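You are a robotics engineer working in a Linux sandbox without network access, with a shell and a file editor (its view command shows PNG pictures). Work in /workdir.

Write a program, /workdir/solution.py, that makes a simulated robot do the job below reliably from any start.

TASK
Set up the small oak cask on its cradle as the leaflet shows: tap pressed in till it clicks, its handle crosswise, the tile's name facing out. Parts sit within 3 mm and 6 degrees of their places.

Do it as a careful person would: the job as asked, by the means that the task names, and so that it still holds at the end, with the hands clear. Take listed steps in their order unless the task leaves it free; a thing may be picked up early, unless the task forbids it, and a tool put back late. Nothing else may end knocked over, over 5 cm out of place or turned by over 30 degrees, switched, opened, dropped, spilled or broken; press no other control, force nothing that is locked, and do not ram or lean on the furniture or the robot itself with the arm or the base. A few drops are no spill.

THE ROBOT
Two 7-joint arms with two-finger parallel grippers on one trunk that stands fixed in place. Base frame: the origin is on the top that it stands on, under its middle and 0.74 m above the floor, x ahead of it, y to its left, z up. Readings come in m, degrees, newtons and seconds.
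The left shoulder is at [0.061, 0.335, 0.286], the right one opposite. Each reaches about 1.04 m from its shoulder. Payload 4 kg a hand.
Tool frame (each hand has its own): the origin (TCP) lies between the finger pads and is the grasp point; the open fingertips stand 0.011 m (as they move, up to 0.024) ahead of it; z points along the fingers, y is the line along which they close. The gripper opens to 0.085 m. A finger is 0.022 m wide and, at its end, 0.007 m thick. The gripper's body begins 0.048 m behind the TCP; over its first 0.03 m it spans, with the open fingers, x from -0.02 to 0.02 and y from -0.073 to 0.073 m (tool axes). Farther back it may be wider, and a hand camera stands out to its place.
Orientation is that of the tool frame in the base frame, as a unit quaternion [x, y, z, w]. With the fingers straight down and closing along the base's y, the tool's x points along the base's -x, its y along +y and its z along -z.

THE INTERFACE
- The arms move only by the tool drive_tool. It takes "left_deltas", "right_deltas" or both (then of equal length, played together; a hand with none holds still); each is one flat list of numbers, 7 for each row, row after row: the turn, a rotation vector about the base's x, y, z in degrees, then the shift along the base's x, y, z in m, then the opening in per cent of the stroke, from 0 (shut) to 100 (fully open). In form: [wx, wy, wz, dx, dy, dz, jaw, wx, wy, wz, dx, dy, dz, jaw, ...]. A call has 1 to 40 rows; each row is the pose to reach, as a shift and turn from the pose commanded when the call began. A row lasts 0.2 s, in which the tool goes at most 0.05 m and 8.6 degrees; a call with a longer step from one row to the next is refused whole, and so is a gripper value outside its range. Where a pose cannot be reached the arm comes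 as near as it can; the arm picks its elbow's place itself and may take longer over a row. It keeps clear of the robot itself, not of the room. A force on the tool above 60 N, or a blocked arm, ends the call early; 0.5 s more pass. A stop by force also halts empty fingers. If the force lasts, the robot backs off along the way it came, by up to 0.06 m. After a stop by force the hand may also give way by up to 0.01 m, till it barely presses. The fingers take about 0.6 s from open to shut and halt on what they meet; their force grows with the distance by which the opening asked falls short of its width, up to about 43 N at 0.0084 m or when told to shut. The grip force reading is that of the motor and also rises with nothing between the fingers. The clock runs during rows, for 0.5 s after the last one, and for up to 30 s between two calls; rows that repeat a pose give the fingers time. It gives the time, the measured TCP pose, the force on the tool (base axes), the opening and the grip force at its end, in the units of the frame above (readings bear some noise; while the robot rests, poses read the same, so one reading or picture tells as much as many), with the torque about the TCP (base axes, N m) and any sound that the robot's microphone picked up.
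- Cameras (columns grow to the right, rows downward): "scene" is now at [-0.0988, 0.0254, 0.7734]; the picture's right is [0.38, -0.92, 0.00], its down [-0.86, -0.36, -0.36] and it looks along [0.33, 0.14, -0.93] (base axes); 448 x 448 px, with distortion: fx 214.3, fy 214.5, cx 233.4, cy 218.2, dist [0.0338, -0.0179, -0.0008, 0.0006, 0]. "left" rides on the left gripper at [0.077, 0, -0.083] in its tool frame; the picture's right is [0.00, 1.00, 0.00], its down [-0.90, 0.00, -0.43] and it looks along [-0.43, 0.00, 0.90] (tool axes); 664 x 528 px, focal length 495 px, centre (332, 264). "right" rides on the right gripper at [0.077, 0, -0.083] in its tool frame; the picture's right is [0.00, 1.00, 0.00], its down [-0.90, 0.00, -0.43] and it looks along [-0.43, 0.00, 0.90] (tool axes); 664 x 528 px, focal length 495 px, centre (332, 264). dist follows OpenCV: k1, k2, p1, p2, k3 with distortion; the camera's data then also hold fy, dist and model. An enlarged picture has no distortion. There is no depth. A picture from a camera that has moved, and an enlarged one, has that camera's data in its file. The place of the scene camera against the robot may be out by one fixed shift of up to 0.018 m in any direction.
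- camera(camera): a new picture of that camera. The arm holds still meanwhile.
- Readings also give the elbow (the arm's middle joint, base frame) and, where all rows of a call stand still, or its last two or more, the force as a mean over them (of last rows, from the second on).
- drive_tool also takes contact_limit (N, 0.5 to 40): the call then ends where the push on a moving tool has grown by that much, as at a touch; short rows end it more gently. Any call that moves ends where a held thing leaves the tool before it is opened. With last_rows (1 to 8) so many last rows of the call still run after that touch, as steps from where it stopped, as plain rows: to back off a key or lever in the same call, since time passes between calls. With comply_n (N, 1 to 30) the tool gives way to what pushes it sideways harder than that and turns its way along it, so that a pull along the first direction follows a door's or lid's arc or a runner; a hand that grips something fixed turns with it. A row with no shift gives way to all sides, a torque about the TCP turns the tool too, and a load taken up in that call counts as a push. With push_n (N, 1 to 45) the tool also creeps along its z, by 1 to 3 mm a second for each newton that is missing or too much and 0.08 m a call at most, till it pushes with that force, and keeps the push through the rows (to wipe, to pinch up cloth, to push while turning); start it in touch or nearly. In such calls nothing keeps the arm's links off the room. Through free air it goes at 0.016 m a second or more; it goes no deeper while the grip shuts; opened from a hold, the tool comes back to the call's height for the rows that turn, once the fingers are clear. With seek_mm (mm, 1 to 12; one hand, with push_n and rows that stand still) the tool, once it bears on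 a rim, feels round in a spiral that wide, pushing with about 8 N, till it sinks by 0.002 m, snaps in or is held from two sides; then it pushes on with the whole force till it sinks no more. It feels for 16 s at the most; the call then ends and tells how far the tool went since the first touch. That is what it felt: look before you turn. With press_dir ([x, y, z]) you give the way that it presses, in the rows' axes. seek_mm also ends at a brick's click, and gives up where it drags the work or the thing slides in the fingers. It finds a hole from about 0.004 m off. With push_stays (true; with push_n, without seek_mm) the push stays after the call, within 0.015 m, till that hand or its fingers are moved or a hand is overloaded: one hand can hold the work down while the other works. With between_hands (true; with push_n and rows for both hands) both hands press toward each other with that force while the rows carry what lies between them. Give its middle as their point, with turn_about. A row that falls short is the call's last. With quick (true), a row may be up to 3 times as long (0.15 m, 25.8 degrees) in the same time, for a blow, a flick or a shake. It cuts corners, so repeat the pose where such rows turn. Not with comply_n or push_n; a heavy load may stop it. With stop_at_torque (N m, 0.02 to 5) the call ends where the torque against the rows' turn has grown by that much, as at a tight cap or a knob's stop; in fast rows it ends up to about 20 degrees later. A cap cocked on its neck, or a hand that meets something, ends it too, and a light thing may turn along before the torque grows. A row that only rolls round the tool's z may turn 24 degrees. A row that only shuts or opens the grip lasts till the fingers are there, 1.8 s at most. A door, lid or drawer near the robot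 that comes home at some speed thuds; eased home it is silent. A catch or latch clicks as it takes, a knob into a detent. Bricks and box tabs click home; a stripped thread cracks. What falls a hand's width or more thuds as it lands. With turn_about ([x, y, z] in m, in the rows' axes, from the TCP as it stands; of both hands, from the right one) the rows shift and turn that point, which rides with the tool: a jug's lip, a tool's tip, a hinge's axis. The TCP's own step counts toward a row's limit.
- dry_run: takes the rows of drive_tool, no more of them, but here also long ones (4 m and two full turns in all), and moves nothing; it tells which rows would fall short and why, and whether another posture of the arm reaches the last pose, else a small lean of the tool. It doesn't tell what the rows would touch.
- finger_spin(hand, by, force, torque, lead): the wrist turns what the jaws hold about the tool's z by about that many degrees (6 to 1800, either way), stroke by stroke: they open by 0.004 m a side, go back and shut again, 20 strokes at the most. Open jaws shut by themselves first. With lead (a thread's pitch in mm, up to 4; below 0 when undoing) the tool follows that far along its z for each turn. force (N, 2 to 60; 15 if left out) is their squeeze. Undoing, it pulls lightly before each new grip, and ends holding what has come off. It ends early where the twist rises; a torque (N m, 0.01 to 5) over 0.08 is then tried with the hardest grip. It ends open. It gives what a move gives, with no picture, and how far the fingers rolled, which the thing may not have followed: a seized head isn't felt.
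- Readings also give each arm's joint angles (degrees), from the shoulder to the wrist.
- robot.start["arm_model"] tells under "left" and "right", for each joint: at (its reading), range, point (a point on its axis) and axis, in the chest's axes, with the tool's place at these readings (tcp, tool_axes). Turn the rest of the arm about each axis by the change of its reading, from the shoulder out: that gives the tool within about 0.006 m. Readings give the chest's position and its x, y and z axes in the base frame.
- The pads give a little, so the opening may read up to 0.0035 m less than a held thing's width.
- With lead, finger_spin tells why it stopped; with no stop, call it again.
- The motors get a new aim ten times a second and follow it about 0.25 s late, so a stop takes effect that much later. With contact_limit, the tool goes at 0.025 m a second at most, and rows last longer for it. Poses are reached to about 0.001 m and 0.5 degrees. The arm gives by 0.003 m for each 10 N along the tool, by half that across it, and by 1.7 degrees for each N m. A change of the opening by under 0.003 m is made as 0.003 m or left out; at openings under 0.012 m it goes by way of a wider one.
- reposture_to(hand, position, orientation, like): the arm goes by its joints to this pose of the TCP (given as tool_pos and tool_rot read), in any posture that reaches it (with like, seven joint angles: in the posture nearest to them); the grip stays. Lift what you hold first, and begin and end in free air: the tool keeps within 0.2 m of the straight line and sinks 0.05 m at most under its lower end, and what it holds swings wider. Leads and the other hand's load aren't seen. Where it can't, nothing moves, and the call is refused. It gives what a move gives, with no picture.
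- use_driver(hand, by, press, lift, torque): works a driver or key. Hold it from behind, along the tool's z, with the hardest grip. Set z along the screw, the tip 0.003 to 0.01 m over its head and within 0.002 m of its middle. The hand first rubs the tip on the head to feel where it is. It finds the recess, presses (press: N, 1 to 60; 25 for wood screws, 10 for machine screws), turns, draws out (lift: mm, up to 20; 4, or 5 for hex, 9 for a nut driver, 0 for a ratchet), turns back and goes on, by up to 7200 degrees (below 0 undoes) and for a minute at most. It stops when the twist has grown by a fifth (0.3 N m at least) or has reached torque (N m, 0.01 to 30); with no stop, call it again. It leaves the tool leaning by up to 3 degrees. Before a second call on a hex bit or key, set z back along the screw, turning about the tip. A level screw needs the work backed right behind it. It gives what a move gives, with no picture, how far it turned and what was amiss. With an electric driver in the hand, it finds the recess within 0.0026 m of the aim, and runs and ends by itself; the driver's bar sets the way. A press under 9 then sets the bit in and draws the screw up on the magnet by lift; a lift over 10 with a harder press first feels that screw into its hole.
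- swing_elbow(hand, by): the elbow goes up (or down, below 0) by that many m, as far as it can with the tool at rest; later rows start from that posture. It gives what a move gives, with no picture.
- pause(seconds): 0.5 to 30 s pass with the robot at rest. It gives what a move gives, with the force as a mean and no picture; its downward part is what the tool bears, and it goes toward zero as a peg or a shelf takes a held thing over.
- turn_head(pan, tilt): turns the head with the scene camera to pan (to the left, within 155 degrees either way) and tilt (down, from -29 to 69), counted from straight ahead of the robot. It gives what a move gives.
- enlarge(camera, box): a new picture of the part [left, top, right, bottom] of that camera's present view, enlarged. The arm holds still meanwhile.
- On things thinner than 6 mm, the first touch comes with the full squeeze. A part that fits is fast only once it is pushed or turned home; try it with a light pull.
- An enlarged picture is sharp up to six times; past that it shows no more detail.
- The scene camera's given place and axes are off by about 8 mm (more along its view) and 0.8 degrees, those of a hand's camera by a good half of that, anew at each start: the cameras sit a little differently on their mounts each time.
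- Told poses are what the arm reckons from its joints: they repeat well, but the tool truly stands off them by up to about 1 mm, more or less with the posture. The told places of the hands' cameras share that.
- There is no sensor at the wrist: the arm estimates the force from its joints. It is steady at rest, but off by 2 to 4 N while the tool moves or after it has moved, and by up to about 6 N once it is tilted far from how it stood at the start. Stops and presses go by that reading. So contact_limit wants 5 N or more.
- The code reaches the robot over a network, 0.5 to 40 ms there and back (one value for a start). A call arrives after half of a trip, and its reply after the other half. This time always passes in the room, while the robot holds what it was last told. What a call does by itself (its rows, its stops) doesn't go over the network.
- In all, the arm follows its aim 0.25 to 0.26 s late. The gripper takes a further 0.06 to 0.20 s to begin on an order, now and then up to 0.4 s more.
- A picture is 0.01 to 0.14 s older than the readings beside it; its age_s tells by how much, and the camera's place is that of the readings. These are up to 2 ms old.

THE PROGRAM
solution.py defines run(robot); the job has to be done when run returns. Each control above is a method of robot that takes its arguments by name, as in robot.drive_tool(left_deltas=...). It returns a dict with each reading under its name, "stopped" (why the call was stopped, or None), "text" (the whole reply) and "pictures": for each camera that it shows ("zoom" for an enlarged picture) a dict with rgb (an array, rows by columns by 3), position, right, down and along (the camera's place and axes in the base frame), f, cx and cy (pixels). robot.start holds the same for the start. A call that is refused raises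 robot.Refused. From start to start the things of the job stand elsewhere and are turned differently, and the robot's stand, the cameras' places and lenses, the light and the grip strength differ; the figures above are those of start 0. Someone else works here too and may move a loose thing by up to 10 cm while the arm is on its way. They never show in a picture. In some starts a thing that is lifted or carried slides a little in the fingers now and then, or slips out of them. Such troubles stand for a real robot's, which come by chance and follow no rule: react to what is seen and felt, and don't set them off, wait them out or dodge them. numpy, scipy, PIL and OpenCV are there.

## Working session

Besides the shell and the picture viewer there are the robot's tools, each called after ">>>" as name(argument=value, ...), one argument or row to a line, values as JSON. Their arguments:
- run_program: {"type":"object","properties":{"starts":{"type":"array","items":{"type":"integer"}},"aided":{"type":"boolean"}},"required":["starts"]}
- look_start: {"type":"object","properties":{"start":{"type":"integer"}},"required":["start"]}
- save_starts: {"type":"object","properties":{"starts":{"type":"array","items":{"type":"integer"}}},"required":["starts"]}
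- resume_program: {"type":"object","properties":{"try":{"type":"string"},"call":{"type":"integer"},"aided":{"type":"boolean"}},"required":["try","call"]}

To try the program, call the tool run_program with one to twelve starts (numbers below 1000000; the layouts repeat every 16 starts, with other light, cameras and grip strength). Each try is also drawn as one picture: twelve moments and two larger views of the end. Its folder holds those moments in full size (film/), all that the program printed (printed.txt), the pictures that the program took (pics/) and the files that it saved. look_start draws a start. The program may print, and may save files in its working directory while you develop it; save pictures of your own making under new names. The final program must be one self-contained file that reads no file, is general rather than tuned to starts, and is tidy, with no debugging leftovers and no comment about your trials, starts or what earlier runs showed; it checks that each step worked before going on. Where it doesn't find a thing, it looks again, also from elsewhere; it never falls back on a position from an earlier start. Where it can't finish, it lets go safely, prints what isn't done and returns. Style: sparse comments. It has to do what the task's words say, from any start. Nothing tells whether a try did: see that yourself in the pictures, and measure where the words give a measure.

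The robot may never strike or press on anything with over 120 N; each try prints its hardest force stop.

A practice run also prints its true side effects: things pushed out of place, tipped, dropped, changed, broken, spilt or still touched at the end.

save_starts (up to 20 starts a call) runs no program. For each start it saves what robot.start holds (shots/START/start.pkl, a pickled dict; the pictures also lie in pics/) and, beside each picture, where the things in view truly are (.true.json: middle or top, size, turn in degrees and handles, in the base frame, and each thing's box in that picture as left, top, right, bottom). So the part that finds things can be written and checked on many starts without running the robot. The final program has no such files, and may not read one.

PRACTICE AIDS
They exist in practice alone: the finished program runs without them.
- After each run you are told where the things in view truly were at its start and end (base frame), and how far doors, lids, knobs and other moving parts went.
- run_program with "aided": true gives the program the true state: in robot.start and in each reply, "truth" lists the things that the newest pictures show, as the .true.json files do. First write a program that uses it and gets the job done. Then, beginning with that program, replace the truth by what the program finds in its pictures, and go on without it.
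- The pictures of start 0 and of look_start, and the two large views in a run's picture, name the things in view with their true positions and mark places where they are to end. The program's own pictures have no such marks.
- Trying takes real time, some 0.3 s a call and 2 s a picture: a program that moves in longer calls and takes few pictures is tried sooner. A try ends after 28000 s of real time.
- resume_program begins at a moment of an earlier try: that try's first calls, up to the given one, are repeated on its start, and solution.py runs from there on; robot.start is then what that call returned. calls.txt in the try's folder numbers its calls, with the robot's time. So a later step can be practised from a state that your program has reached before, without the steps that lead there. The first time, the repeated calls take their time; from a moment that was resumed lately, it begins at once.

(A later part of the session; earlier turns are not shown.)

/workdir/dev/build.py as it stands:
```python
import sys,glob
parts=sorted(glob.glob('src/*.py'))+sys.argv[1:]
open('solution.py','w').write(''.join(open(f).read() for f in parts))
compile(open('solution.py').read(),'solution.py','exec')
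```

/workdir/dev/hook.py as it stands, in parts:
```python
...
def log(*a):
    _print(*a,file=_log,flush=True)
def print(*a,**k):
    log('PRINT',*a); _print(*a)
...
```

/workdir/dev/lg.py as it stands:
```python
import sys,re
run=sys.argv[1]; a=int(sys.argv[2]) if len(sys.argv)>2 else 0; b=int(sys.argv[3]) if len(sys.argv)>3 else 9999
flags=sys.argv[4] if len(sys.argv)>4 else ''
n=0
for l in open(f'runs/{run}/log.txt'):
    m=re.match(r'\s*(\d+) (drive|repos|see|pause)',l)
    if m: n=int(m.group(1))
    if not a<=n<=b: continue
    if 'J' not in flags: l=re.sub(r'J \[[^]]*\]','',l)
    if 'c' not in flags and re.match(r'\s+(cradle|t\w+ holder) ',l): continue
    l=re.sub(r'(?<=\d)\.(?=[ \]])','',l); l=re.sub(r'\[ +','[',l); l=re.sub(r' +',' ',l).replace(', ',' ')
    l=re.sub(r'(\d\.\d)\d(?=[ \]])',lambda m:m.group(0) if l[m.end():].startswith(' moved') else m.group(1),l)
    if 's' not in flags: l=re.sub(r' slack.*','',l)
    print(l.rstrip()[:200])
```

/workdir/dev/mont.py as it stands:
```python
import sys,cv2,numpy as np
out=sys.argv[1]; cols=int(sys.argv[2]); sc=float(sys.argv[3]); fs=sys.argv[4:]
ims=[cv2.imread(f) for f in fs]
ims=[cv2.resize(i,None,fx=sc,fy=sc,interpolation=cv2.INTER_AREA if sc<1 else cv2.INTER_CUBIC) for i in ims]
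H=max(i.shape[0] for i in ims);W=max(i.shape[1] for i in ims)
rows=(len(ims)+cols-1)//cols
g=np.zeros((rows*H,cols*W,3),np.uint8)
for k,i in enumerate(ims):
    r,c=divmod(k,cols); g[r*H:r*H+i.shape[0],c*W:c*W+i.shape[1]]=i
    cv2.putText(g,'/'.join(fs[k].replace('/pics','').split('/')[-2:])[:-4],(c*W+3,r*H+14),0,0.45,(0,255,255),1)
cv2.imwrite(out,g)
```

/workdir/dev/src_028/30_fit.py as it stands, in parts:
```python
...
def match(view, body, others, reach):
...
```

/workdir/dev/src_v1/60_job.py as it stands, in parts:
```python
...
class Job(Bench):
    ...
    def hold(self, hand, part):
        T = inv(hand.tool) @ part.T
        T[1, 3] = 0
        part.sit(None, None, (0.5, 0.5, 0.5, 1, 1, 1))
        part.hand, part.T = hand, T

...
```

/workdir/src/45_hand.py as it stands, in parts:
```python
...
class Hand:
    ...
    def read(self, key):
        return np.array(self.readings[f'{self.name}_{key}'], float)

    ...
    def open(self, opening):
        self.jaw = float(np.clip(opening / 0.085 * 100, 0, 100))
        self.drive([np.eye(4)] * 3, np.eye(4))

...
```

>>> run_program(
  starts=[0,1,2,4,5,7,8,9,11,12,14,15],
)

```text
start 0: the program ran to its end; ended at 159 s after 69 calls; force stops 0; side effects: none; picture: runs/035_start0/film.png
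truly, at the start (base frame, m): cask cradle middle [0.256, 0.152, 0.042], turned 90.0 degrees; name tile middle [0.155, -0.102, 0.034], turned 103.0 degrees; drip cup middle [0.268, -0.156, 0.015], turned 95.0 degrees; small oak cask middle [0.086, 0.16, 0.074], turned 174.0 degrees; tap handle middle [0.243, 0.448, 0.032], turned 107.0 degrees; cask bung middle [0.227, 0.5, 0.031], turned 107.0 degrees; wooden tap middle [0.268, 0.369, 0.028], turned -163.0 degrees; tap holder middle [0.249, 0.429, 0.012], turned 107.0 degrees; tile holder middle [0.148, -0.073, 0.012], turned 103.0 degrees; cask chock middle [0.086, 0.16, 0.02], turned 84.0 degrees
truly, at the end (base frame, m): cask cradle middle [0.257, 0.157, 0.042], turned 90.0 degrees; name tile middle [0.324, 0.124, 0.034], turned 90.0 degrees; drip cup middle [0.235, 0.24, 0.027], turned 93.0 degrees; small oak cask middle [0.236, 0.138, 0.119], turned -180.0 degrees; tap handle middle [0.243, 0.448, 0.032], turned 107.0 degrees; cask bung middle [0.227, 0.5, 0.031], turned 107.0 degrees; vent peg middle [0.138, -0.029, 0.033], turned 103.0 degrees; wooden tap middle [0.268, 0.369, 0.028], turned -163.0 degrees; tap holder middle [0.249, 0.429, 0.012], turned 107.0 degrees; cask chock middle [0.086, 0.158, 0.02], turned 84.0 degrees; tile holder middle [0.148, -0.073, 0.012], turned 103.0 degrees
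drop at 21 of 23 [245.  89. 251.]
call 65

start 1: the program ran to its end; ended at 152 s after 69 calls; force stops 0; side effects: none; picture: runs/035_start1/film.png
truly, at the start (base frame, m): cask cradle middle [0.356, 0.202, 0.042], turned 90.0 degrees; name tile middle [0.147, -0.108, 0.034], turned 58.0 degrees; drip cup middle [0.377, -0.094, 0.015], turned 62.0 degrees; small oak cask middle [0.159, 0.125, 0.074], turned -167.0 degrees; tap handle middle [0.324, 0.578, 0.032], turned 110.0 degrees; cask bung middle [0.305, 0.629, 0.031], turned 110.0 degrees; vent peg middle [0.187, -0.045, 0.033], turned 58.0 degrees; wooden tap middle [0.352, 0.5, 0.028], turned -160.0 degrees; tap holder middle [0.33, 0.559, 0.012], turned 110.0 degrees; cask chock middle [0.159, 0.125, 0.02], turned 103.0 degrees; tile holder middle [0.163, -0.083, 0.012], turned 58.0 degrees
truly, at the end (base frame, m): cask cradle middle [0.356, 0.203, 0.042], turned 90.0 degrees; name tile middle [0.424, 0.17, 0.034], turned 90.0 degrees; drip cup middle [0.336, 0.287, 0.027], turned 62.0 degrees; small oak cask middle [0.169, 0.121, 0.075], turned -155.0 degrees; tap handle middle [0.324, 0.578, 0.032], turned 110.0 degrees; cask bung middle [0.305, 0.629, 0.031], turned 110.0 degrees; vent peg middle [0.187, -0.045, 0.033], turned 58.0 degrees; wooden tap middle [0.352, 0.5, 0.028], turned -160.0 degrees; tap holder middle [0.33, 0.559, 0.012], turned 110.0 degrees; cask chock middle [0.167, 0.124, 0.02], turned 116.0 degrees; tile holder middle [0.163, -0.083, 0.012], turned 58.0 degrees
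drop at 6 of 25 [184. 100. 283.]
call 66

start 2: the program ran to its end; ended at 156 s after 68 calls; force stops 0; side effects: none; picture: runs/035_start2/film.png
truly, at the start (base frame, m): cask cradle middle [0.356, 0.202, 0.042], turned 90.0 degrees; name tile middle [0.161, -0.066, 0.034], turned 127.0 degrees; drip cup middle [0.385, 0.01, 0.015], turned 82.0 degrees; small oak cask middle [0.132, 0.156, 0.074], turned -147.0 degrees; tap handle middle [0.267, 0.537, 0.032], turned 111.0 degrees; cask bung middle [0.247, 0.588, 0.031], turned 111.0 degrees; wooden tap middle [0.297, 0.46, 0.028], turned -159.0 degrees; tap holder middle [0.274, 0.518, 0.012], turned 111.0 degrees; tile holder middle [0.142, -0.042, 0.012], turned 127.0 degrees; cask chock middle [0.132, 0.156, 0.02], turned 123.0 degrees
truly, at the end (base frame, m): cask cradle middle [0.367, 0.204, 0.042], turned 89.0 degrees; name tile middle [0.433, 0.171, 0.034], turned 89.0 degrees; drip cup middle [0.346, 0.288, 0.027], turned 87.0 degrees; small oak cask middle [0.23, 0.18, 0.092], turned -141.0 degrees; tap handle middle [0.267, 0.537, 0.032], turned 111.0 degrees; cask bung middle [0.247, 0.588, 0.031], turned 111.0 degrees; vent peg middle [0.115, -0.006, 0.033], turned 127.0 degrees; wooden tap middle [0.297, 0.46, 0.028], turned -159.0 degrees; tap holder middle [0.274, 0.518, 0.012], turned 111.0 degrees; cask chock middle [0.082, 0.149, 0.02], turned 106.0 degrees; tile holder middle [0.143, -0.042, 0.012], turned 127.0 degrees
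drop at 11 of 25 [235. 148. 291.]
call 65

start 4: the program ran to its end; ended at 154 s after 68 calls; force stops 0; side effects: none; picture: runs/035_start4/film.png
truly, at the start (base frame, m): cask cradle middle [0.306, 0.202, 0.042], turned 90.0 degrees; name tile middle [0.15, -0.124, 0.034], turned 76.0 degrees; drip cup middle [0.272, -0.001, 0.015], turned 127.0 degrees; small oak cask middle [0.094, 0.163, 0.074], turned -166.0 degrees; tap handle middle [0.284, 0.478, 0.032], turned 107.0 degrees; cask bung middle [0.268, 0.531, 0.031], turned 107.0 degrees; wooden tap middle [0.308, 0.399, 0.028], turned -163.0 degrees; tap holder middle [0.289, 0.459, 0.012], turned 107.0 degrees; tile holder middle [0.157, -0.095, 0.012], turned 76.0 degrees; cask chock middle [0.094, 0.163, 0.02], turned 104.0 degrees
truly, at the end (base frame, m): cask cradle middle [0.308, 0.202, 0.042], turned 90.0 degrees; drip cup middle [0.286, 0.286, 0.027], turned 129.0 degrees; small oak cask middle [0.287, 0.184, 0.119], turned -180.0 degrees; tap handle middle [0.284, 0.478, 0.032], turned 107.0 degrees; cask bung middle [0.268, 0.531, 0.031], turned 107.0 degrees; vent peg middle [0.168, -0.052, 0.033], turned 76.0 degrees; wooden tap middle [0.308, 0.399, 0.028], turned -163.0 degrees; tap holder middle [0.289, 0.459, 0.012], turned 107.0 degrees; cask chock middle [0.095, 0.162, 0.02], turned 103.0 degrees
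drop at 17 of 25 [269. 162. 300.]
call 65

start 5: the program ran to its end; ended at 157 s after 69 calls; force stops 0; side effects: none; picture: runs/035_start5/film.png
truly, at the start (base frame, m): cask cradle middle [0.306, 0.152, 0.042], turned 90.0 degrees; name tile middle [0.198, -0.109, 0.034], turned 101.0 degrees; drip cup middle [0.315, -0.133, 0.015], turned 68.0 degrees; small oak cask middle [0.111, 0.157, 0.074], turned 177.0 degrees; tap handle middle [0.253, 0.436, 0.032], turned 119.0 degrees; cask bung middle [0.226, 0.484, 0.031], turned 119.0 degrees; wooden tap middle [0.293, 0.363, 0.028], turned -151.0 degrees; tap holder middle [0.262, 0.418, 0.012], turned 119.0 degrees; tile holder middle [0.192, -0.079, 0.012], turned 101.0 degrees; cask chock middle [0.111, 0.157, 0.02], turned 87.0 degrees
truly, at the end (base frame, m): cask cradle middle [0.311, 0.151, 0.042], turned 92.0 degrees; name tile middle [0.379, 0.122, 0.034], turned 92.0 degrees; drip cup middle [0.288, 0.235, 0.027], turned 71.0 degrees; small oak cask middle [0.126, 0.109, 0.078], turned -117.0 degrees; tap handle middle [0.253, 0.436, 0.032], turned 119.0 degrees; cask bung middle [0.226, 0.484, 0.031], turned 119.0 degrees; vent peg middle [0.184, -0.035, 0.033], turned 101.0 degrees; wooden tap middle [0.293, 0.363, 0.028], turned -151.0 degrees; tap holder middle [0.262, 0.418, 0.012], turned 119.0 degrees; cask chock middle [0.124, 0.139, 0.02], turned 94.0 degrees; tile holder middle [0.192, -0.079, 0.012], turned 101.0 degrees
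drop at 11 of 24 [198. 122. 292.]
call 66

start 7: the program ran to its end; ended at 154 s after 68 calls; force stops 0; side effects: none; picture: runs/035_start7/film.png
truly, at the start (base frame, m): cask cradle middle [0.256, 0.202, 0.042], turned 90.0 degrees; name tile middle [0.167, -0.083, 0.034], turned 88.0 degrees; drip cup middle [0.304, -0.044, 0.015], turned 69.0 degrees; small oak cask middle [0.053, 0.16, 0.074], turned -159.0 degrees; tap handle middle [0.198, 0.466, 0.032], turned 127.0 degrees; cask bung middle [0.165, 0.51, 0.031], turned 127.0 degrees; vent peg middle [0.169, -0.008, 0.033], turned 88.0 degrees; wooden tap middle [0.248, 0.4, 0.028], turned -143.0 degrees; tap holder middle [0.21, 0.45, 0.012], turned 127.0 degrees; tile holder middle [0.168, -0.053, 0.012], turned 88.0 degrees
truly, at the end (base frame, m): cask cradle middle [0.256, 0.202, 0.042], turned 90.0 degrees; name tile middle [0.324, 0.17, 0.034], turned 90.0 degrees; drip cup middle [0.236, 0.287, 0.027], turned 66.0 degrees; small oak cask middle [0.095, 0.106, 0.068], turned -176.0 degrees; tap handle middle [0.198, 0.466, 0.032], turned 127.0 degrees; cask bung middle [0.165, 0.51, 0.031], turned 127.0 degrees; vent peg middle [0.169, -0.008, 0.033], turned 89.0 degrees; wooden tap middle [0.248, 0.4, 0.028], turned -143.0 degrees; tap holder middle [0.21, 0.45, 0.012], turned 127.0 degrees; cask chock middle [0.085, 0.198, 0.02], turned 91.0 degrees; tile holder middle [0.168, -0.053, 0.012], turned 89.0 degrees
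drop at 8 of 24 [108. 140. 287.]
call 65

start 8: the program ran to its end; ended at 160 s after 69 calls; force stops 0; side effects: none; picture: runs/035_start8/film.png
truly, at the start (base frame, m): cask cradle middle [0.256, 0.103, 0.042], turned 90.0 degrees; name tile middle [0.128, -0.191, 0.034], turned 74.0 degrees; drip cup middle [0.297, -0.136, 0.015], turned 106.0 degrees; small oak cask middle [0.061, 0.172, 0.074], turned -158.0 degrees; tap handle middle [0.274, 0.403, 0.032], turned 128.0 degrees; cask bung middle [0.241, 0.447, 0.031], turned 128.0 degrees; vent peg middle [0.149, -0.119, 0.033], turned 74.0 degrees; wooden tap middle [0.324, 0.338, 0.028], turned -142.0 degrees; tile holder middle [0.137, -0.162, 0.012], turned 74.0 degrees; tap holder middle [0.286, 0.387, 0.012], turned 128.0 degrees; cask chock middle [0.061, 0.172, 0.02], turned 112.0 degrees
truly, at the end (base frame, m): cask cradle middle [0.256, 0.103, 0.042], turned 90.0 degrees; name tile middle [0.323, 0.071, 0.034], turned 90.0 degrees; drip cup middle [0.234, 0.187, 0.027], turned 108.0 degrees; small oak cask middle [0.235, 0.117, 0.121], turned -177.0 degrees; tap handle middle [0.274, 0.403, 0.032], turned 128.0 degrees; cask bung middle [0.241, 0.447, 0.031], turned 128.0 degrees; vent peg middle [0.149, -0.119, 0.033], turned 74.0 degrees; wooden tap middle [0.324, 0.338, 0.028], turned -142.0 degrees; tap holder middle [0.286, 0.387, 0.012], turned 128.0 degrees; cask chock middle [0.063, 0.171, 0.02], turned 112.0 degrees
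drop at 19 of 25 [240.  64. 300.]
call 66

start 9: the program ran to its end; ended at 154 s after 69 calls; force stops 0; side effects: none; picture: runs/035_start9/film.png
truly, at the start (base frame, m): cask cradle middle [0.306, 0.152, 0.042], turned 90.0 degrees; name tile middle [0.113, -0.098, 0.034], turned 86.0 degrees; drip cup middle [0.36, -0.033, 0.015], turned 127.0 degrees; small oak cask middle [0.078, 0.157, 0.074], turned -178.0 degrees; tap handle middle [0.3, 0.492, 0.032], turned 115.0 degrees; cask bung middle [0.277, 0.542, 0.031], turned 115.0 degrees; wooden tap middle [0.334, 0.417, 0.028], turned -155.0 degrees; tap holder middle [0.308, 0.474, 0.012], turned 115.0 degrees; tile holder middle [0.115, -0.069, 0.012], turned 86.0 degrees; cask chock middle [0.078, 0.157, 0.02], turned 92.0 degrees
truly, at the end (base frame, m): cask cradle middle [0.306, 0.152, 0.042], turned 90.0 degrees; name tile middle [0.372, 0.119, 0.034], turned 90.0 degrees; drip cup middle [0.285, 0.237, 0.027], turned 127.0 degrees; small oak cask middle [0.089, 0.17, 0.074], turned -175.0 degrees; tap handle middle [0.3, 0.492, 0.032], turned 115.0 degrees; cask bung middle [0.277, 0.542, 0.031], turned 115.0 degrees; vent peg middle [0.119, -0.024, 0.033], turned 86.0 degrees; wooden tap middle [0.334, 0.417, 0.028], turned -155.0 degrees; tap holder middle [0.308, 0.474, 0.012], turned 115.0 degrees; cask chock middle [0.089, 0.168, 0.02], turned 95.0 degrees; tile holder middle [0.115, -0.069, 0.012], turned 86.0 degrees
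drop at 5 of 26 [ 88. 127. 278.]
call 66

start 11: the program ran to its end; ended at 152 s after 68 calls; force stops 0; side effects: wc cask on the floor; picture: runs/035_start11/film.png
truly, at the start (base frame, m): cask cradle middle [0.306, 0.252, 0.042], turned 90.0 degrees; name tile middle [0.136, -0.074, 0.034], turned 96.0 degrees; drip cup middle [0.24, -0.05, 0.015], turned 96.0 degrees; small oak cask middle [0.135, 0.167, 0.074], turned 174.0 degrees; tap handle middle [0.267, 0.602, 0.032], turned 109.0 degrees; cask bung middle [0.25, 0.654, 0.031], turned 109.0 degrees; wooden tap middle [0.294, 0.524, 0.028], turned -161.0 degrees; tap holder middle [0.274, 0.583, 0.012], turned 109.0 degrees; porch pitcher middle [-0.145, 0.787, 0.075], turned 140.0 degrees; cask chock middle [0.135, 0.167, 0.02], turned 84.0 degrees
truly, at the end (base frame, m): cask cradle middle [0.305, 0.251, 0.042], turned 90.0 degrees; name tile middle [0.373, 0.219, 0.034], turned 91.0 degrees; drip cup middle [0.283, 0.333, 0.027], turned 95.0 degrees; tap handle middle [0.267, 0.602, 0.032], turned 109.0 degrees; cask bung middle [0.25, 0.654, 0.031], turned 109.0 degrees; vent peg middle [0.129, 0.001, 0.033], turned 96.0 degrees; wooden tap middle [0.294, 0.524, 0.028], turned -161.0 degrees; tap holder middle [0.274, 0.583, 0.012], turned 109.0 degrees; cask chock middle [0.135, 0.166, 0.02], turned 84.0 degrees; tile holder middle [0.133, -0.044, 0.012], turned 96.0 degrees
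drop at 15 of 24 [259. 199. 299.]
call 65

start 12: the program ran to its end; ended at 177 s after 76 calls; force stops 0; side effects: none; picture: runs/035_start12/film.png
truly, at the start (base frame, m): cask cradle middle [0.306, 0.152, 0.042], turned 90.0 degrees; drip cup middle [0.38, -0.083, 0.015], turned 124.0 degrees; small oak cask middle [0.124, 0.184, 0.074], turned 177.0 degrees; tap handle middle [0.273, 0.486, 0.032], turned 59.0 degrees; cask bung middle [0.301, 0.533, 0.031], turned 59.0 degrees; vent peg middle [0.175, -0.095, 0.033], turned 115.0 degrees; wooden tap middle [0.231, 0.415, 0.028], turned 149.0 degrees; tap holder middle [0.263, 0.469, 0.012], turned 59.0 degrees; tile holder middle [0.193, -0.136, 0.012], turned 115.0 degrees; cask chock middle [0.124, 0.184, 0.02], turned 87.0 degrees
truly, at the end (base frame, m): cask cradle middle [0.306, 0.153, 0.042], turned 90.0 degrees; name tile middle [0.373, 0.12, 0.034], turned 90.0 degrees; drip cup middle [0.286, 0.236, 0.027], turned 123.0 degrees; small oak cask middle [0.17, 0.2, 0.1], turned 177.0 degrees; tap handle middle [0.273, 0.486, 0.032], turned 59.0 degrees; cask bung middle [0.301, 0.533, 0.031], turned 59.0 degrees; vent peg middle [0.175, -0.095, 0.033], turned 115.0 degrees; wooden tap middle [0.231, 0.415, 0.028], turned 149.0 degrees; tap holder middle [0.263, 0.469, 0.012], turned 59.0 degrees; cask chock middle [0.129, 0.189, 0.02], turned 93.0 degrees
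Trying again: the cup is not where it was expected.
drop at 8 of 23 [170. 144. 287.]
call 73

start 14: the program ran to its end; ended at 153 s after 68 calls; force stops 0; side effects: none; picture: runs/035_start14/film.png
truly, at the start (base frame, m): cask cradle middle [0.306, 0.153, 0.042], turned 90.0 degrees; name tile middle [0.106, -0.126, 0.034], turned 84.0 degrees; drip cup middle [0.347, -0.029, 0.015], turned 117.0 degrees; small oak cask middle [0.121, 0.162, 0.074], turned 162.0 degrees; tap handle middle [0.235, 0.466, 0.032], turned 111.0 degrees; cask bung middle [0.216, 0.517, 0.031], turned 111.0 degrees; vent peg middle [0.114, -0.052, 0.033], turned 84.0 degrees; wooden tap middle [0.264, 0.389, 0.028], turned -159.0 degrees; tap holder middle [0.242, 0.447, 0.012], turned 111.0 degrees; tile holder middle [0.109, -0.096, 0.012], turned 84.0 degrees; cask chock middle [0.121, 0.162, 0.02], turned 72.0 degrees
truly, at the end (base frame, m): cask cradle middle [0.305, 0.152, 0.042], turned 90.0 degrees; name tile middle [0.372, 0.119, 0.034], turned 90.0 degrees; small oak cask middle [0.285, 0.2, 0.114], turned 170.0 degrees; tap handle middle [0.235, 0.466, 0.032], turned 111.0 degrees; cask bung middle [0.216, 0.517, 0.031], turned 111.0 degrees; vent peg middle [0.114, -0.052, 0.033], turned 84.0 degrees; wooden tap middle [0.264, 0.389, 0.028], turned -159.0 degrees; tap holder middle [0.242, 0.447, 0.012], turned 111.0 degrees; cask chock middle [0.12, 0.159, 0.02], turned 72.0 degrees; tile holder middle [0.109, -0.096, 0.012], turned 84.0 degrees
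drop at 18 of 24 [293. 117. 300.]
call 65

start 15: the program ran to its end; ended at 176 s after 76 calls; force stops 0; side effects: none; picture: runs/035_start15/film.png
truly, at the start (base frame, m): cask cradle middle [0.306, 0.252, 0.042], turned 90.0 degrees; name tile middle [0.132, -0.07, 0.034], turned 95.0 degrees; drip cup middle [0.225, 0.01, 0.015], turned 67.0 degrees; small oak cask middle [0.11, 0.17, 0.074], turned 158.0 degrees; tap handle middle [0.32, 0.534, 0.032], turned 70.0 degrees; cask bung middle [0.339, 0.586, 0.031], turned 70.0 degrees; vent peg middle [0.125, 0.005, 0.033], turned 95.0 degrees; wooden tap middle [0.292, 0.457, 0.028], turned 160.0 degrees; tap holder middle [0.313, 0.516, 0.012], turned 70.0 degrees; tile holder middle [0.129, -0.04, 0.012], turned 95.0 degrees
truly, at the end (base frame, m): cask cradle middle [0.306, 0.252, 0.042], turned 90.0 degrees; name tile middle [0.373, 0.22, 0.034], turned 90.0 degrees; drip cup middle [0.285, 0.336, 0.027], turned 70.0 degrees; small oak cask middle [0.089, 0.17, 0.085], turned 130.0 degrees; tap handle middle [0.32, 0.534, 0.032], turned 70.0 degrees; cask bung middle [0.339, 0.586, 0.031], turned 70.0 degrees; vent peg middle [0.125, 0.005, 0.033], turned 95.0 degrees; wooden tap middle [0.292, 0.457, 0.028], turned 160.0 degrees; tap holder middle [0.313, 0.516, 0.012], turned 70.0 degrees; cask chock middle [0.116, 0.164, 0.02], turned 76.0 degrees; tile holder middle [0.129, -0.04, 0.012], turned 95.0 degrees
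Trying again: the cup is not where it was expected.
drop at 7 of 26 [130. 150. 282.]
call 73
```

```bash
cd /workdir && python3 dev/mont.py dev/m.png 4 0.65 $(for s in 0 1 2 4 5 7 8 9 11 12 14 15; do ls runs/035_start$s/pics/*right.png | tail -1; done)
```

```text
(no output)
```

View /workdir/dev/m.png

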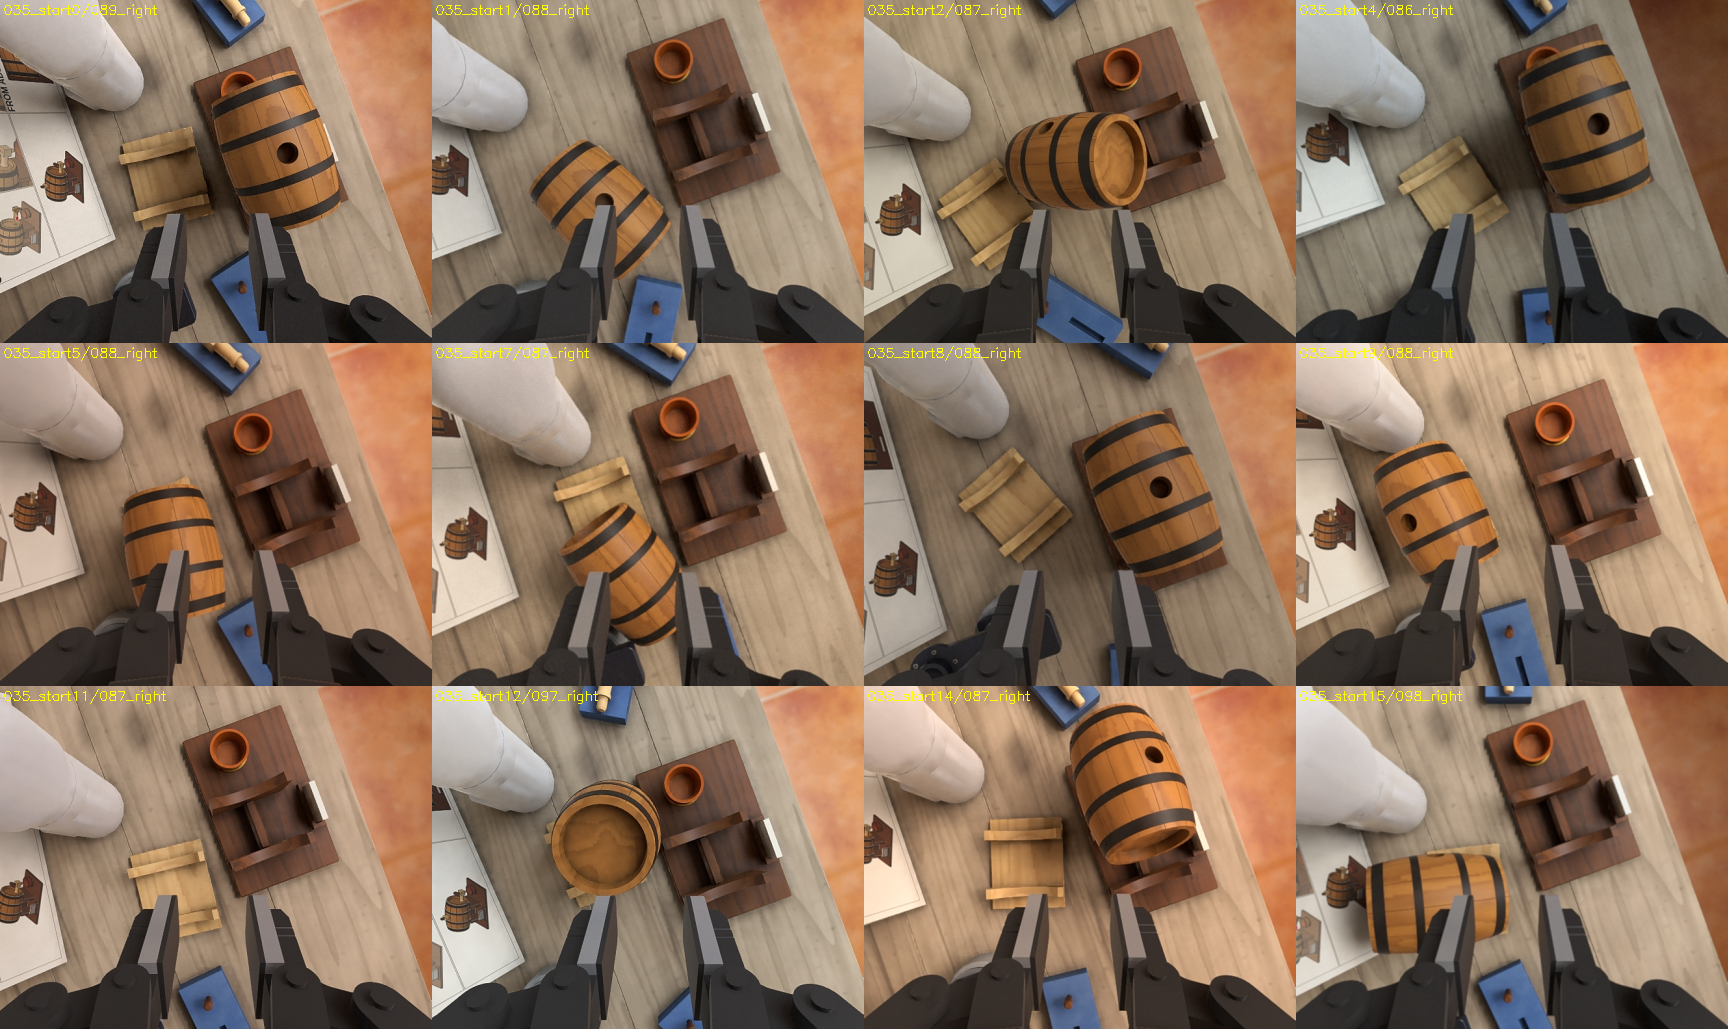

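```bash
cd /workdir && grep -A22 -m1 '   slew' runs/021_start39/log.txt | sed 's/J \[[^]]*\]//' | cut -c1-170 | grep -v cradle | tail -16;  grep -A26 -m1 '   slew' runs/022_start41/log.txt | sed 's/J \[[^]]*\]//' | cut -c1-170 | grep -v cradle | tail -16; python3 dev/lg.py 032_start119 62 72 | cut -c1-150
```

```text
  57 drive r [104.5  55.4 123.1] F [1.9, -1.3, 0.1] [3.1, 1.4, -1.0] w 23.6 g 0.1   
58 see r slack [ 0.08 -0.02  0.02  0.    0.03  0.02]
      cask 0.79 moved [ 0.07 -0.73  0.    0.    0.   -0.05] 
  59 drive r [ 90.3  75.8 123. ] F [1.9, -1.4, 0.0] [0.9, -1.1, -2.1] w 23.6 g 0.0   
60 see r slack [ 0.2  -0.   -0.01  0.    0.05  0.02]
      cask 0.79 moved [-0.17  0.07  0.    0.   -0.    0.06] 
  61 drive r [ 90.3  76.2 123.4] F [1.9, -1.4, 0.1] [2.0, -0.6, -0.6] w 10.0 g 44.8   
  62 drive r [ 90.1  75.6 152.9] F [2.0, -1.4, 0.2] [1.8, 1.1, -8.0] w 10.0 g 44.5   
63 see l slack [-0.    0.05  0.01 -0.01 -0.   -0.01]
      cask 0.94 moved [ 0.78  0.8  -0.49 -1.06 -0.5  -0.28] inhand [16.81 63.74 80.13]
  64 drive r [ 92.4  70.5 186.4] F [2.0, -1.4, 0.2] [2.6, 0.5, -9.0] w 10.0 g 45.0   
65 see l slack [-0.01  0.01 -0.01 -0.   -0.   -0.  ]
      cask 0.90 moved [ 0.23 -0.23 -0.32 -0.05  0.17 -0.14] inhand [16.95 64.   79.79]
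  66 drive r [ 94.5  64.6 219.3] F [2.0, -1.5, 0.1] [0.6, 1.7, -8.2] w 10.0 g 45.0   
67 see l slack [ 0.   -0.01  0.    0.    0.    0.  ]
      cask 0.91 moved [-0.24 -0.09  0.24 -0.15  0.02  0.08] inhand [16.71 63.75 79.81]
  55 drive r [135.3  47.3 198.8] F [0.3, 0.5, -0.6] [4.1, 2.5, -0.1] w 24.3 g 0.0   
56 see r slack [-0.28 -0.02  0.01  0.   -0.04 -0.02]
      cask 0.84 moved [ 0.26 -0.36 -0.   -0.    0.   -0.02] 
  57 drive r [106.   47.1 121.8] F [0.3, 0.5, -0.6] [4.4, 3.7, 2.3] w 24.3 g 0.0   
58 see r slack [-0.6  -0.01  0.02  0.   -0.08 -0.03]
      cask 0.74 moved [ 0.33 -0.4  -0.   -0.   -0.   -0.09] 
  59 drive r [ 90.5  65.7 122.2] F [0.3, 0.4, -0.6] [4.0, 0.8, 1.4] w 24.3 g 0.0   
60 see r slack [-0.58 -0.01 -0.02  0.   -0.06  0.  ]
      cask 0.74 moved [-0.43 -0.01 -0.    0.   -0.   -0.  ] 
  61 drive r [ 90.   66.1 121.9] F [0.3, 0.5, -0.6] [4.3, 2.4, 1.7] w 9.9 g 53.7   
  62 drive r [ 90.2  66.  151.9] F [0.2, 0.5, -0.7] [3.2, 2.3, -4.9] w 9.9 g 53.6   
  63 drive r [293.8  26.9 196. ] F [0.2, 0.6, -0.7] [4.3, 2.8, -2.3] w 9.3 g 53.5   
64 see l slack [ 0.06  0.27 -0.28 -0.08  0.02  0.  ]
      cask 0.24 moved [0. 0. 0. 0. 0. 0.] inhand [39.52 61.98 71.91]
!! TROUBLE in seat_cask the cask is not where it was expected
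PRINT TROUBLE 64 the cask is not where it was expected
 62 drive r [93.5 77.2 123.1] F [0.5 3.1 0.9] [0.8 0.1 1.6] w 9.9 g 57.1
== carry_cask 62
 63 drive r [81.6 107 203.7] F [0.4 3.1 0.9] [-0.6 1.2 -6.1] w 9.6 g 56.7
 64 drive r [243.5 135.6 244.6] F [0.4 3.2 1.0] [0.2 0.3 -4.6] w 8.4 g 56.7
65 see l
 cask 0.90 moved [3.4 6.3 1.9 -0.2 -1.5 -0.5] inhand [39.0 62.2 78.8]
 66 drive r [242.3 83.7 180.3] F [0.6 3.1 0.8] [-0.3 2.3 -1.4] w 8.1 g 56.4
67 see l
 cask 0.93 moved [0.2 -1.3 -2.1 -1.8 0.0 -0.1] inhand [41.5 57.5 83.0]
 68 drive r [242.7 70.2 162.8] F [0.4 3.1 0.7] [-0.9 1.8 0.4] w 8.1 g 56.8
 69 drive r [243.3 69.8 161.3] F [0.5 3.0 0.8] [0.1 0.2 4.7] w 8.1 g 56.4
 70 drive r [243.3 69.9 161.3] F [0.5 3.0 1.0] [-0.5 2.1 1.0] w 24.4 g 0.1
 71 drive r [242.9 40.2 159.7] F [0.5 3.0 0.9] [-1.5 2.9 1.2] w 24.4 g 0.1
72 see l
 cask 0.91 moved [-0.1 -0.3 -0.4 -0.5 0.1 -0.0] seat [0.0 -0.3 -0.5 -0.2 0.1 0.2]
== inspect cask 72
```

```bash
cd /workdir && tail -32 runs/021_start39/log.txt | sed 's/J \[[^]]*\]//' | cut -c1-170 | grep -v cradle | tail -22; ls runs | grep -E 'start39|start41|start55'; for r in 023_start41 024_start39; do echo $r; sed 's/J \[[^]]*\]//' runs/$r/log.txt | grep -E 'drive r' | cut -c1-140 | tail -9; done
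```

```text
      cask 0.86 moved [ 0.39 -0.62 -0.   -0.    0.    0.15] 
  57 drive r [104.5  55.4 123.1] F [1.9, -1.3, 0.1] [3.1, 1.4, -1.0] w 23.6 g 0.1   
58 see r slack [ 0.08 -0.02  0.02  0.    0.03  0.02]
      cask 0.79 moved [ 0.07 -0.73  0.    0.    0.   -0.05] 
  59 drive r [ 90.3  75.8 123. ] F [1.9, -1.4, 0.0] [0.9, -1.1, -2.1] w 23.6 g 0.0   
60 see r slack [ 0.2  -0.   -0.01  0.    0.05  0.02]
      cask 0.79 moved [-0.17  0.07  0.    0.   -0.    0.06] 
  61 drive r [ 90.3  76.2 123.4] F [1.9, -1.4, 0.1] [2.0, -0.6, -0.6] w 10.0 g 44.8   
  62 drive r [ 90.1  75.6 152.9] F [2.0, -1.4, 0.2] [1.8, 1.1, -8.0] w 10.0 g 44.5   
63 see l slack [-0.    0.05  0.01 -0.01 -0.   -0.01]
      cask 0.94 moved [ 0.78  0.8  -0.49 -1.06 -0.5  -0.28] inhand [16.81 63.74 80.13]
  64 drive r [ 92.4  70.5 186.4] F [2.0, -1.4, 0.2] [2.6, 0.5, -9.0] w 10.0 g 45.0   
65 see l slack [-0.01  0.01 -0.01 -0.   -0.   -0.  ]
      cask 0.90 moved [ 0.23 -0.23 -0.32 -0.05  0.17 -0.14] inhand [16.95 64.   79.79]
  66 drive r [ 94.5  64.6 219.3] F [2.0, -1.5, 0.1] [0.6, 1.7, -8.2] w 10.0 g 45.0   
67 see l slack [ 0.   -0.01  0.    0.    0.    0.  ]
      cask 0.91 moved [-0.24 -0.09  0.24 -0.15  0.02  0.08] inhand [16.71 63.75 79.81]
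  68 drive r [123.1  67.2 218.9] F [2.0, -1.3, 0.2] [1.9, 1.4, -7.0] w 10.0 g 44.6   
69 see l slack [-0.   -0.01  0.    0.    0.    0.  ]
      cask 0.93 moved [-0.02 -0.05  0.21 -0.02  0.74 -0.1 ] inhand [16.68 63.54 79.82]
  70 drive r [152.5  69.9 219.6] F [2.1, -1.3, 0.1] [0.3, 1.8, -2.3] w 0.0 g 35.4  STOP stopped in row 5 (right hand): the held thing left the tool; the commanded pose is
PRINT the right hand was stopped on its way
020_start39
021_start39
022_start41
022_start55
023_start41
024_start39
025_start55
023_start41
  52 drive r [274.1 208.7 288.8] F [0.8, -0.2, -0.3] [0.1, 1.6, 0.7] w 68.8 g 0.0   
  55 drive r [100.9  42.8 198. ] F [0.4, -0.5, 0.7] [5.0, 3.8, 1.4] w 24.3 g 0.0   
  57 drive r [ 91.8  42.8 121.8] F [0.4, -0.5, 0.7] [2.5, 3.2, 1.9] w 24.3 g 0.0   
  59 drive r [ 89.5  65.8 122. ] F [0.4, -0.5, 0.5] [4.2, 0.3, 2.2] w 24.0 g 0.0   
  61 drive r [ 89.8  65.9 121.7] F [0.5, -0.5, 0.6] [3.2, 2.8, 0.3] w 9.9 g 54.1   
  62 drive r [ 90.4  66.2 151.4] F [0.4, -0.4, 0.5] [3.0, 2.0, -2.3] w 9.9 g 53.8   
  63 drive r [293.3  25.3 196.2] F [0.4, -0.4, 0.5] [5.4, 2.3, -2.0] w 9.3 g 53.7   
  65 drive r [296.7  22.2 167.8] F [0.4, -0.4, 0.5] [4.4, 0.5, 2.8] w 0.0 g 40.3  STOP stopped in row 11 (right hand): the held thing left t
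024_start39
  59 drive r [ 92.2  76.8 122.7] F [0.5, -0.8, 1.3] [4.2, -3.7, -2.8] w 23.6 g 0.0   
  61 drive r [ 91.7  77.2 122.6] F [0.5, -0.6, 1.4] [3.3, -1.0, -2.7] w 10.0 g 45.1   
  62 drive r [ 91.8  77.4 152.1] F [0.6, -0.7, 1.3] [2.4, 2.6, -8.6] w 10.0 g 44.5   
  63 drive r [241.2  78.1 196.7] F [0.6, -0.7, 1.4] [1.8, 1.1, -6.9] w 10.0 g 44.4   
  65 drive r [242.8  77.4 169.1] F [0.7, -0.7, 1.5] [0.2, 1.1, -7.9] w 10.0 g 45.0   
  67 drive r [243.2  76.9 163.6] F [0.7, -0.7, 1.4] [2.2, 2.0, -6.6] w 10.0 g 44.6   
  68 drive r [243.2  76.5 159.3] F [0.6, -0.5, 1.5] [1.9, -3.0, 0.7] w 10.0 g 44.1   
  69 drive r [243.3  76.2 159.2] F [0.7, -0.7, 1.3] [1.5, -0.8, -1.8] w 24.0 g 0.0   
  70 drive r [243.3  46.2 158.9] F [0.6, -0.7, 1.2] [2.5, 1.9, -4.0] w 24.4 g 0.0   
```

```bash
cd /workdir && python3 - <<'E'
import glob,re
for f in sorted(glob.glob('runs/028*/log.txt')):
    L=open(f).read().split('\n'); out=[]; sec=''
    for l in L:
        if l.startswith('== '): sec=' '.join(l.split()[1:-1])
        if l.startswith('      cask') and 'seat' in l:
            y=float(l.split('seat [')[1].split()[1]); 
            if sec.startswith(('carry','hold','inspect','press_home handle')): out.append(f'{sec[:5]}:{y:.1f}')
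    print(f[9:16],' '.join(out[:8]))
E
```

```text
start46 carry:1.2 hold_:0.3 press:2.5 inspe:2.2 inspe:3.0 inspe:1.5 inspe:1.4 inspe:1.4
start57 
start58 carry:1.0 hold_:1.6 press:3.5 inspe:2.6 inspe:3.1 inspe:2.5 inspe:3.0 inspe:2.5
start59 carry:1.5 hold_:2.3 press:3.2 inspe:3.6 inspe:3.8 inspe:3.0 inspe:3.0 inspe:2.4
start60 carry:1.4 hold_:0.9 press:3.2 inspe:2.5 inspe:2.9 inspe:1.9 inspe:2.0 inspe:1.8
start61 carry:1.1 hold_:0.1 press:2.7 inspe:2.3 inspe:2.8 inspe:2.3 inspe:2.9 inspe:2.4
start62 carry:1.0 hold_:1.2 press:2.7 inspe:2.8 inspe:2.9 inspe:2.5 inspe:2.7 inspe:2.5
start63 carry:1.8 hold_:2.9 press:4.2 inspe:3.0 inspe:3.0 inspe:2.6 inspe:3.2 inspe:2.3
start64 
start65 carry:0.4 hold_:-0.2 press:0.9 inspe:1.5 inspe:2.1 inspe:1.5 inspe:2.2 inspe:1.5
start71 carry:1.2 hold_:1.3 press:2.9 inspe:3.0 inspe:3.2 inspe:2.0 inspe:2.1 inspe:1.8
start72 carry:1.3 hold_:1.8 press:2.6 inspe:2.5 inspe:3.4 inspe:1.8 inspe:1.9 inspe:1.7
```

```bash
cd /workdir && python3 dev/build.py dev/hook.py && cat > dev/score.py <<'E'
"""Paste-free scoring is not possible (truth is only in the tool's reply); this lists what the logs hold."""
import glob,sys,re
for f in sorted(glob.glob(f'runs/{sys.argv[1]}/log.txt')):
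    L=open(f).read().split('\n'); out=[]; sec=''
    n=[int(m.group(1)) for l in L if (m:=re.match(r'\s*(\d+) ',l))][-1]
    ys=[float(l.split('seat [')[1].split()[1]) for i,l in enumerate(L) if l.startswith('      cask') and 'seat' in l and any(x.startswith('== inspect') for x in L[max(0,i-9):i])]
    last={}
    for l in L:
        m=re.match(r'      (tile|cup|tap|handle|bung|vent peg) (\S+) moved.*seat \[(.*)\]',l)
        if m: v=[float(x) for x in m.group(3).split()]; last[m.group(1)]=f'{m.group(1)[:4]} {m.group(2)} {sum(x*x for x in v[:3])**.5:.1f}/{sum(x*x for x in v[3:])**.5:.1f}'
    print(f.split('/')[1],'calls',n,'y',ys,'|',', '.join(last.values()),'|',[l[6:70] for l in L if l.startswith('PRINT') and 'is set up' not in l],[l[:60] for l in L if 'STOP' in l or 'REFUSED' in l or 'out of reach' in l][:4])
E
```

```text
(no output)
```

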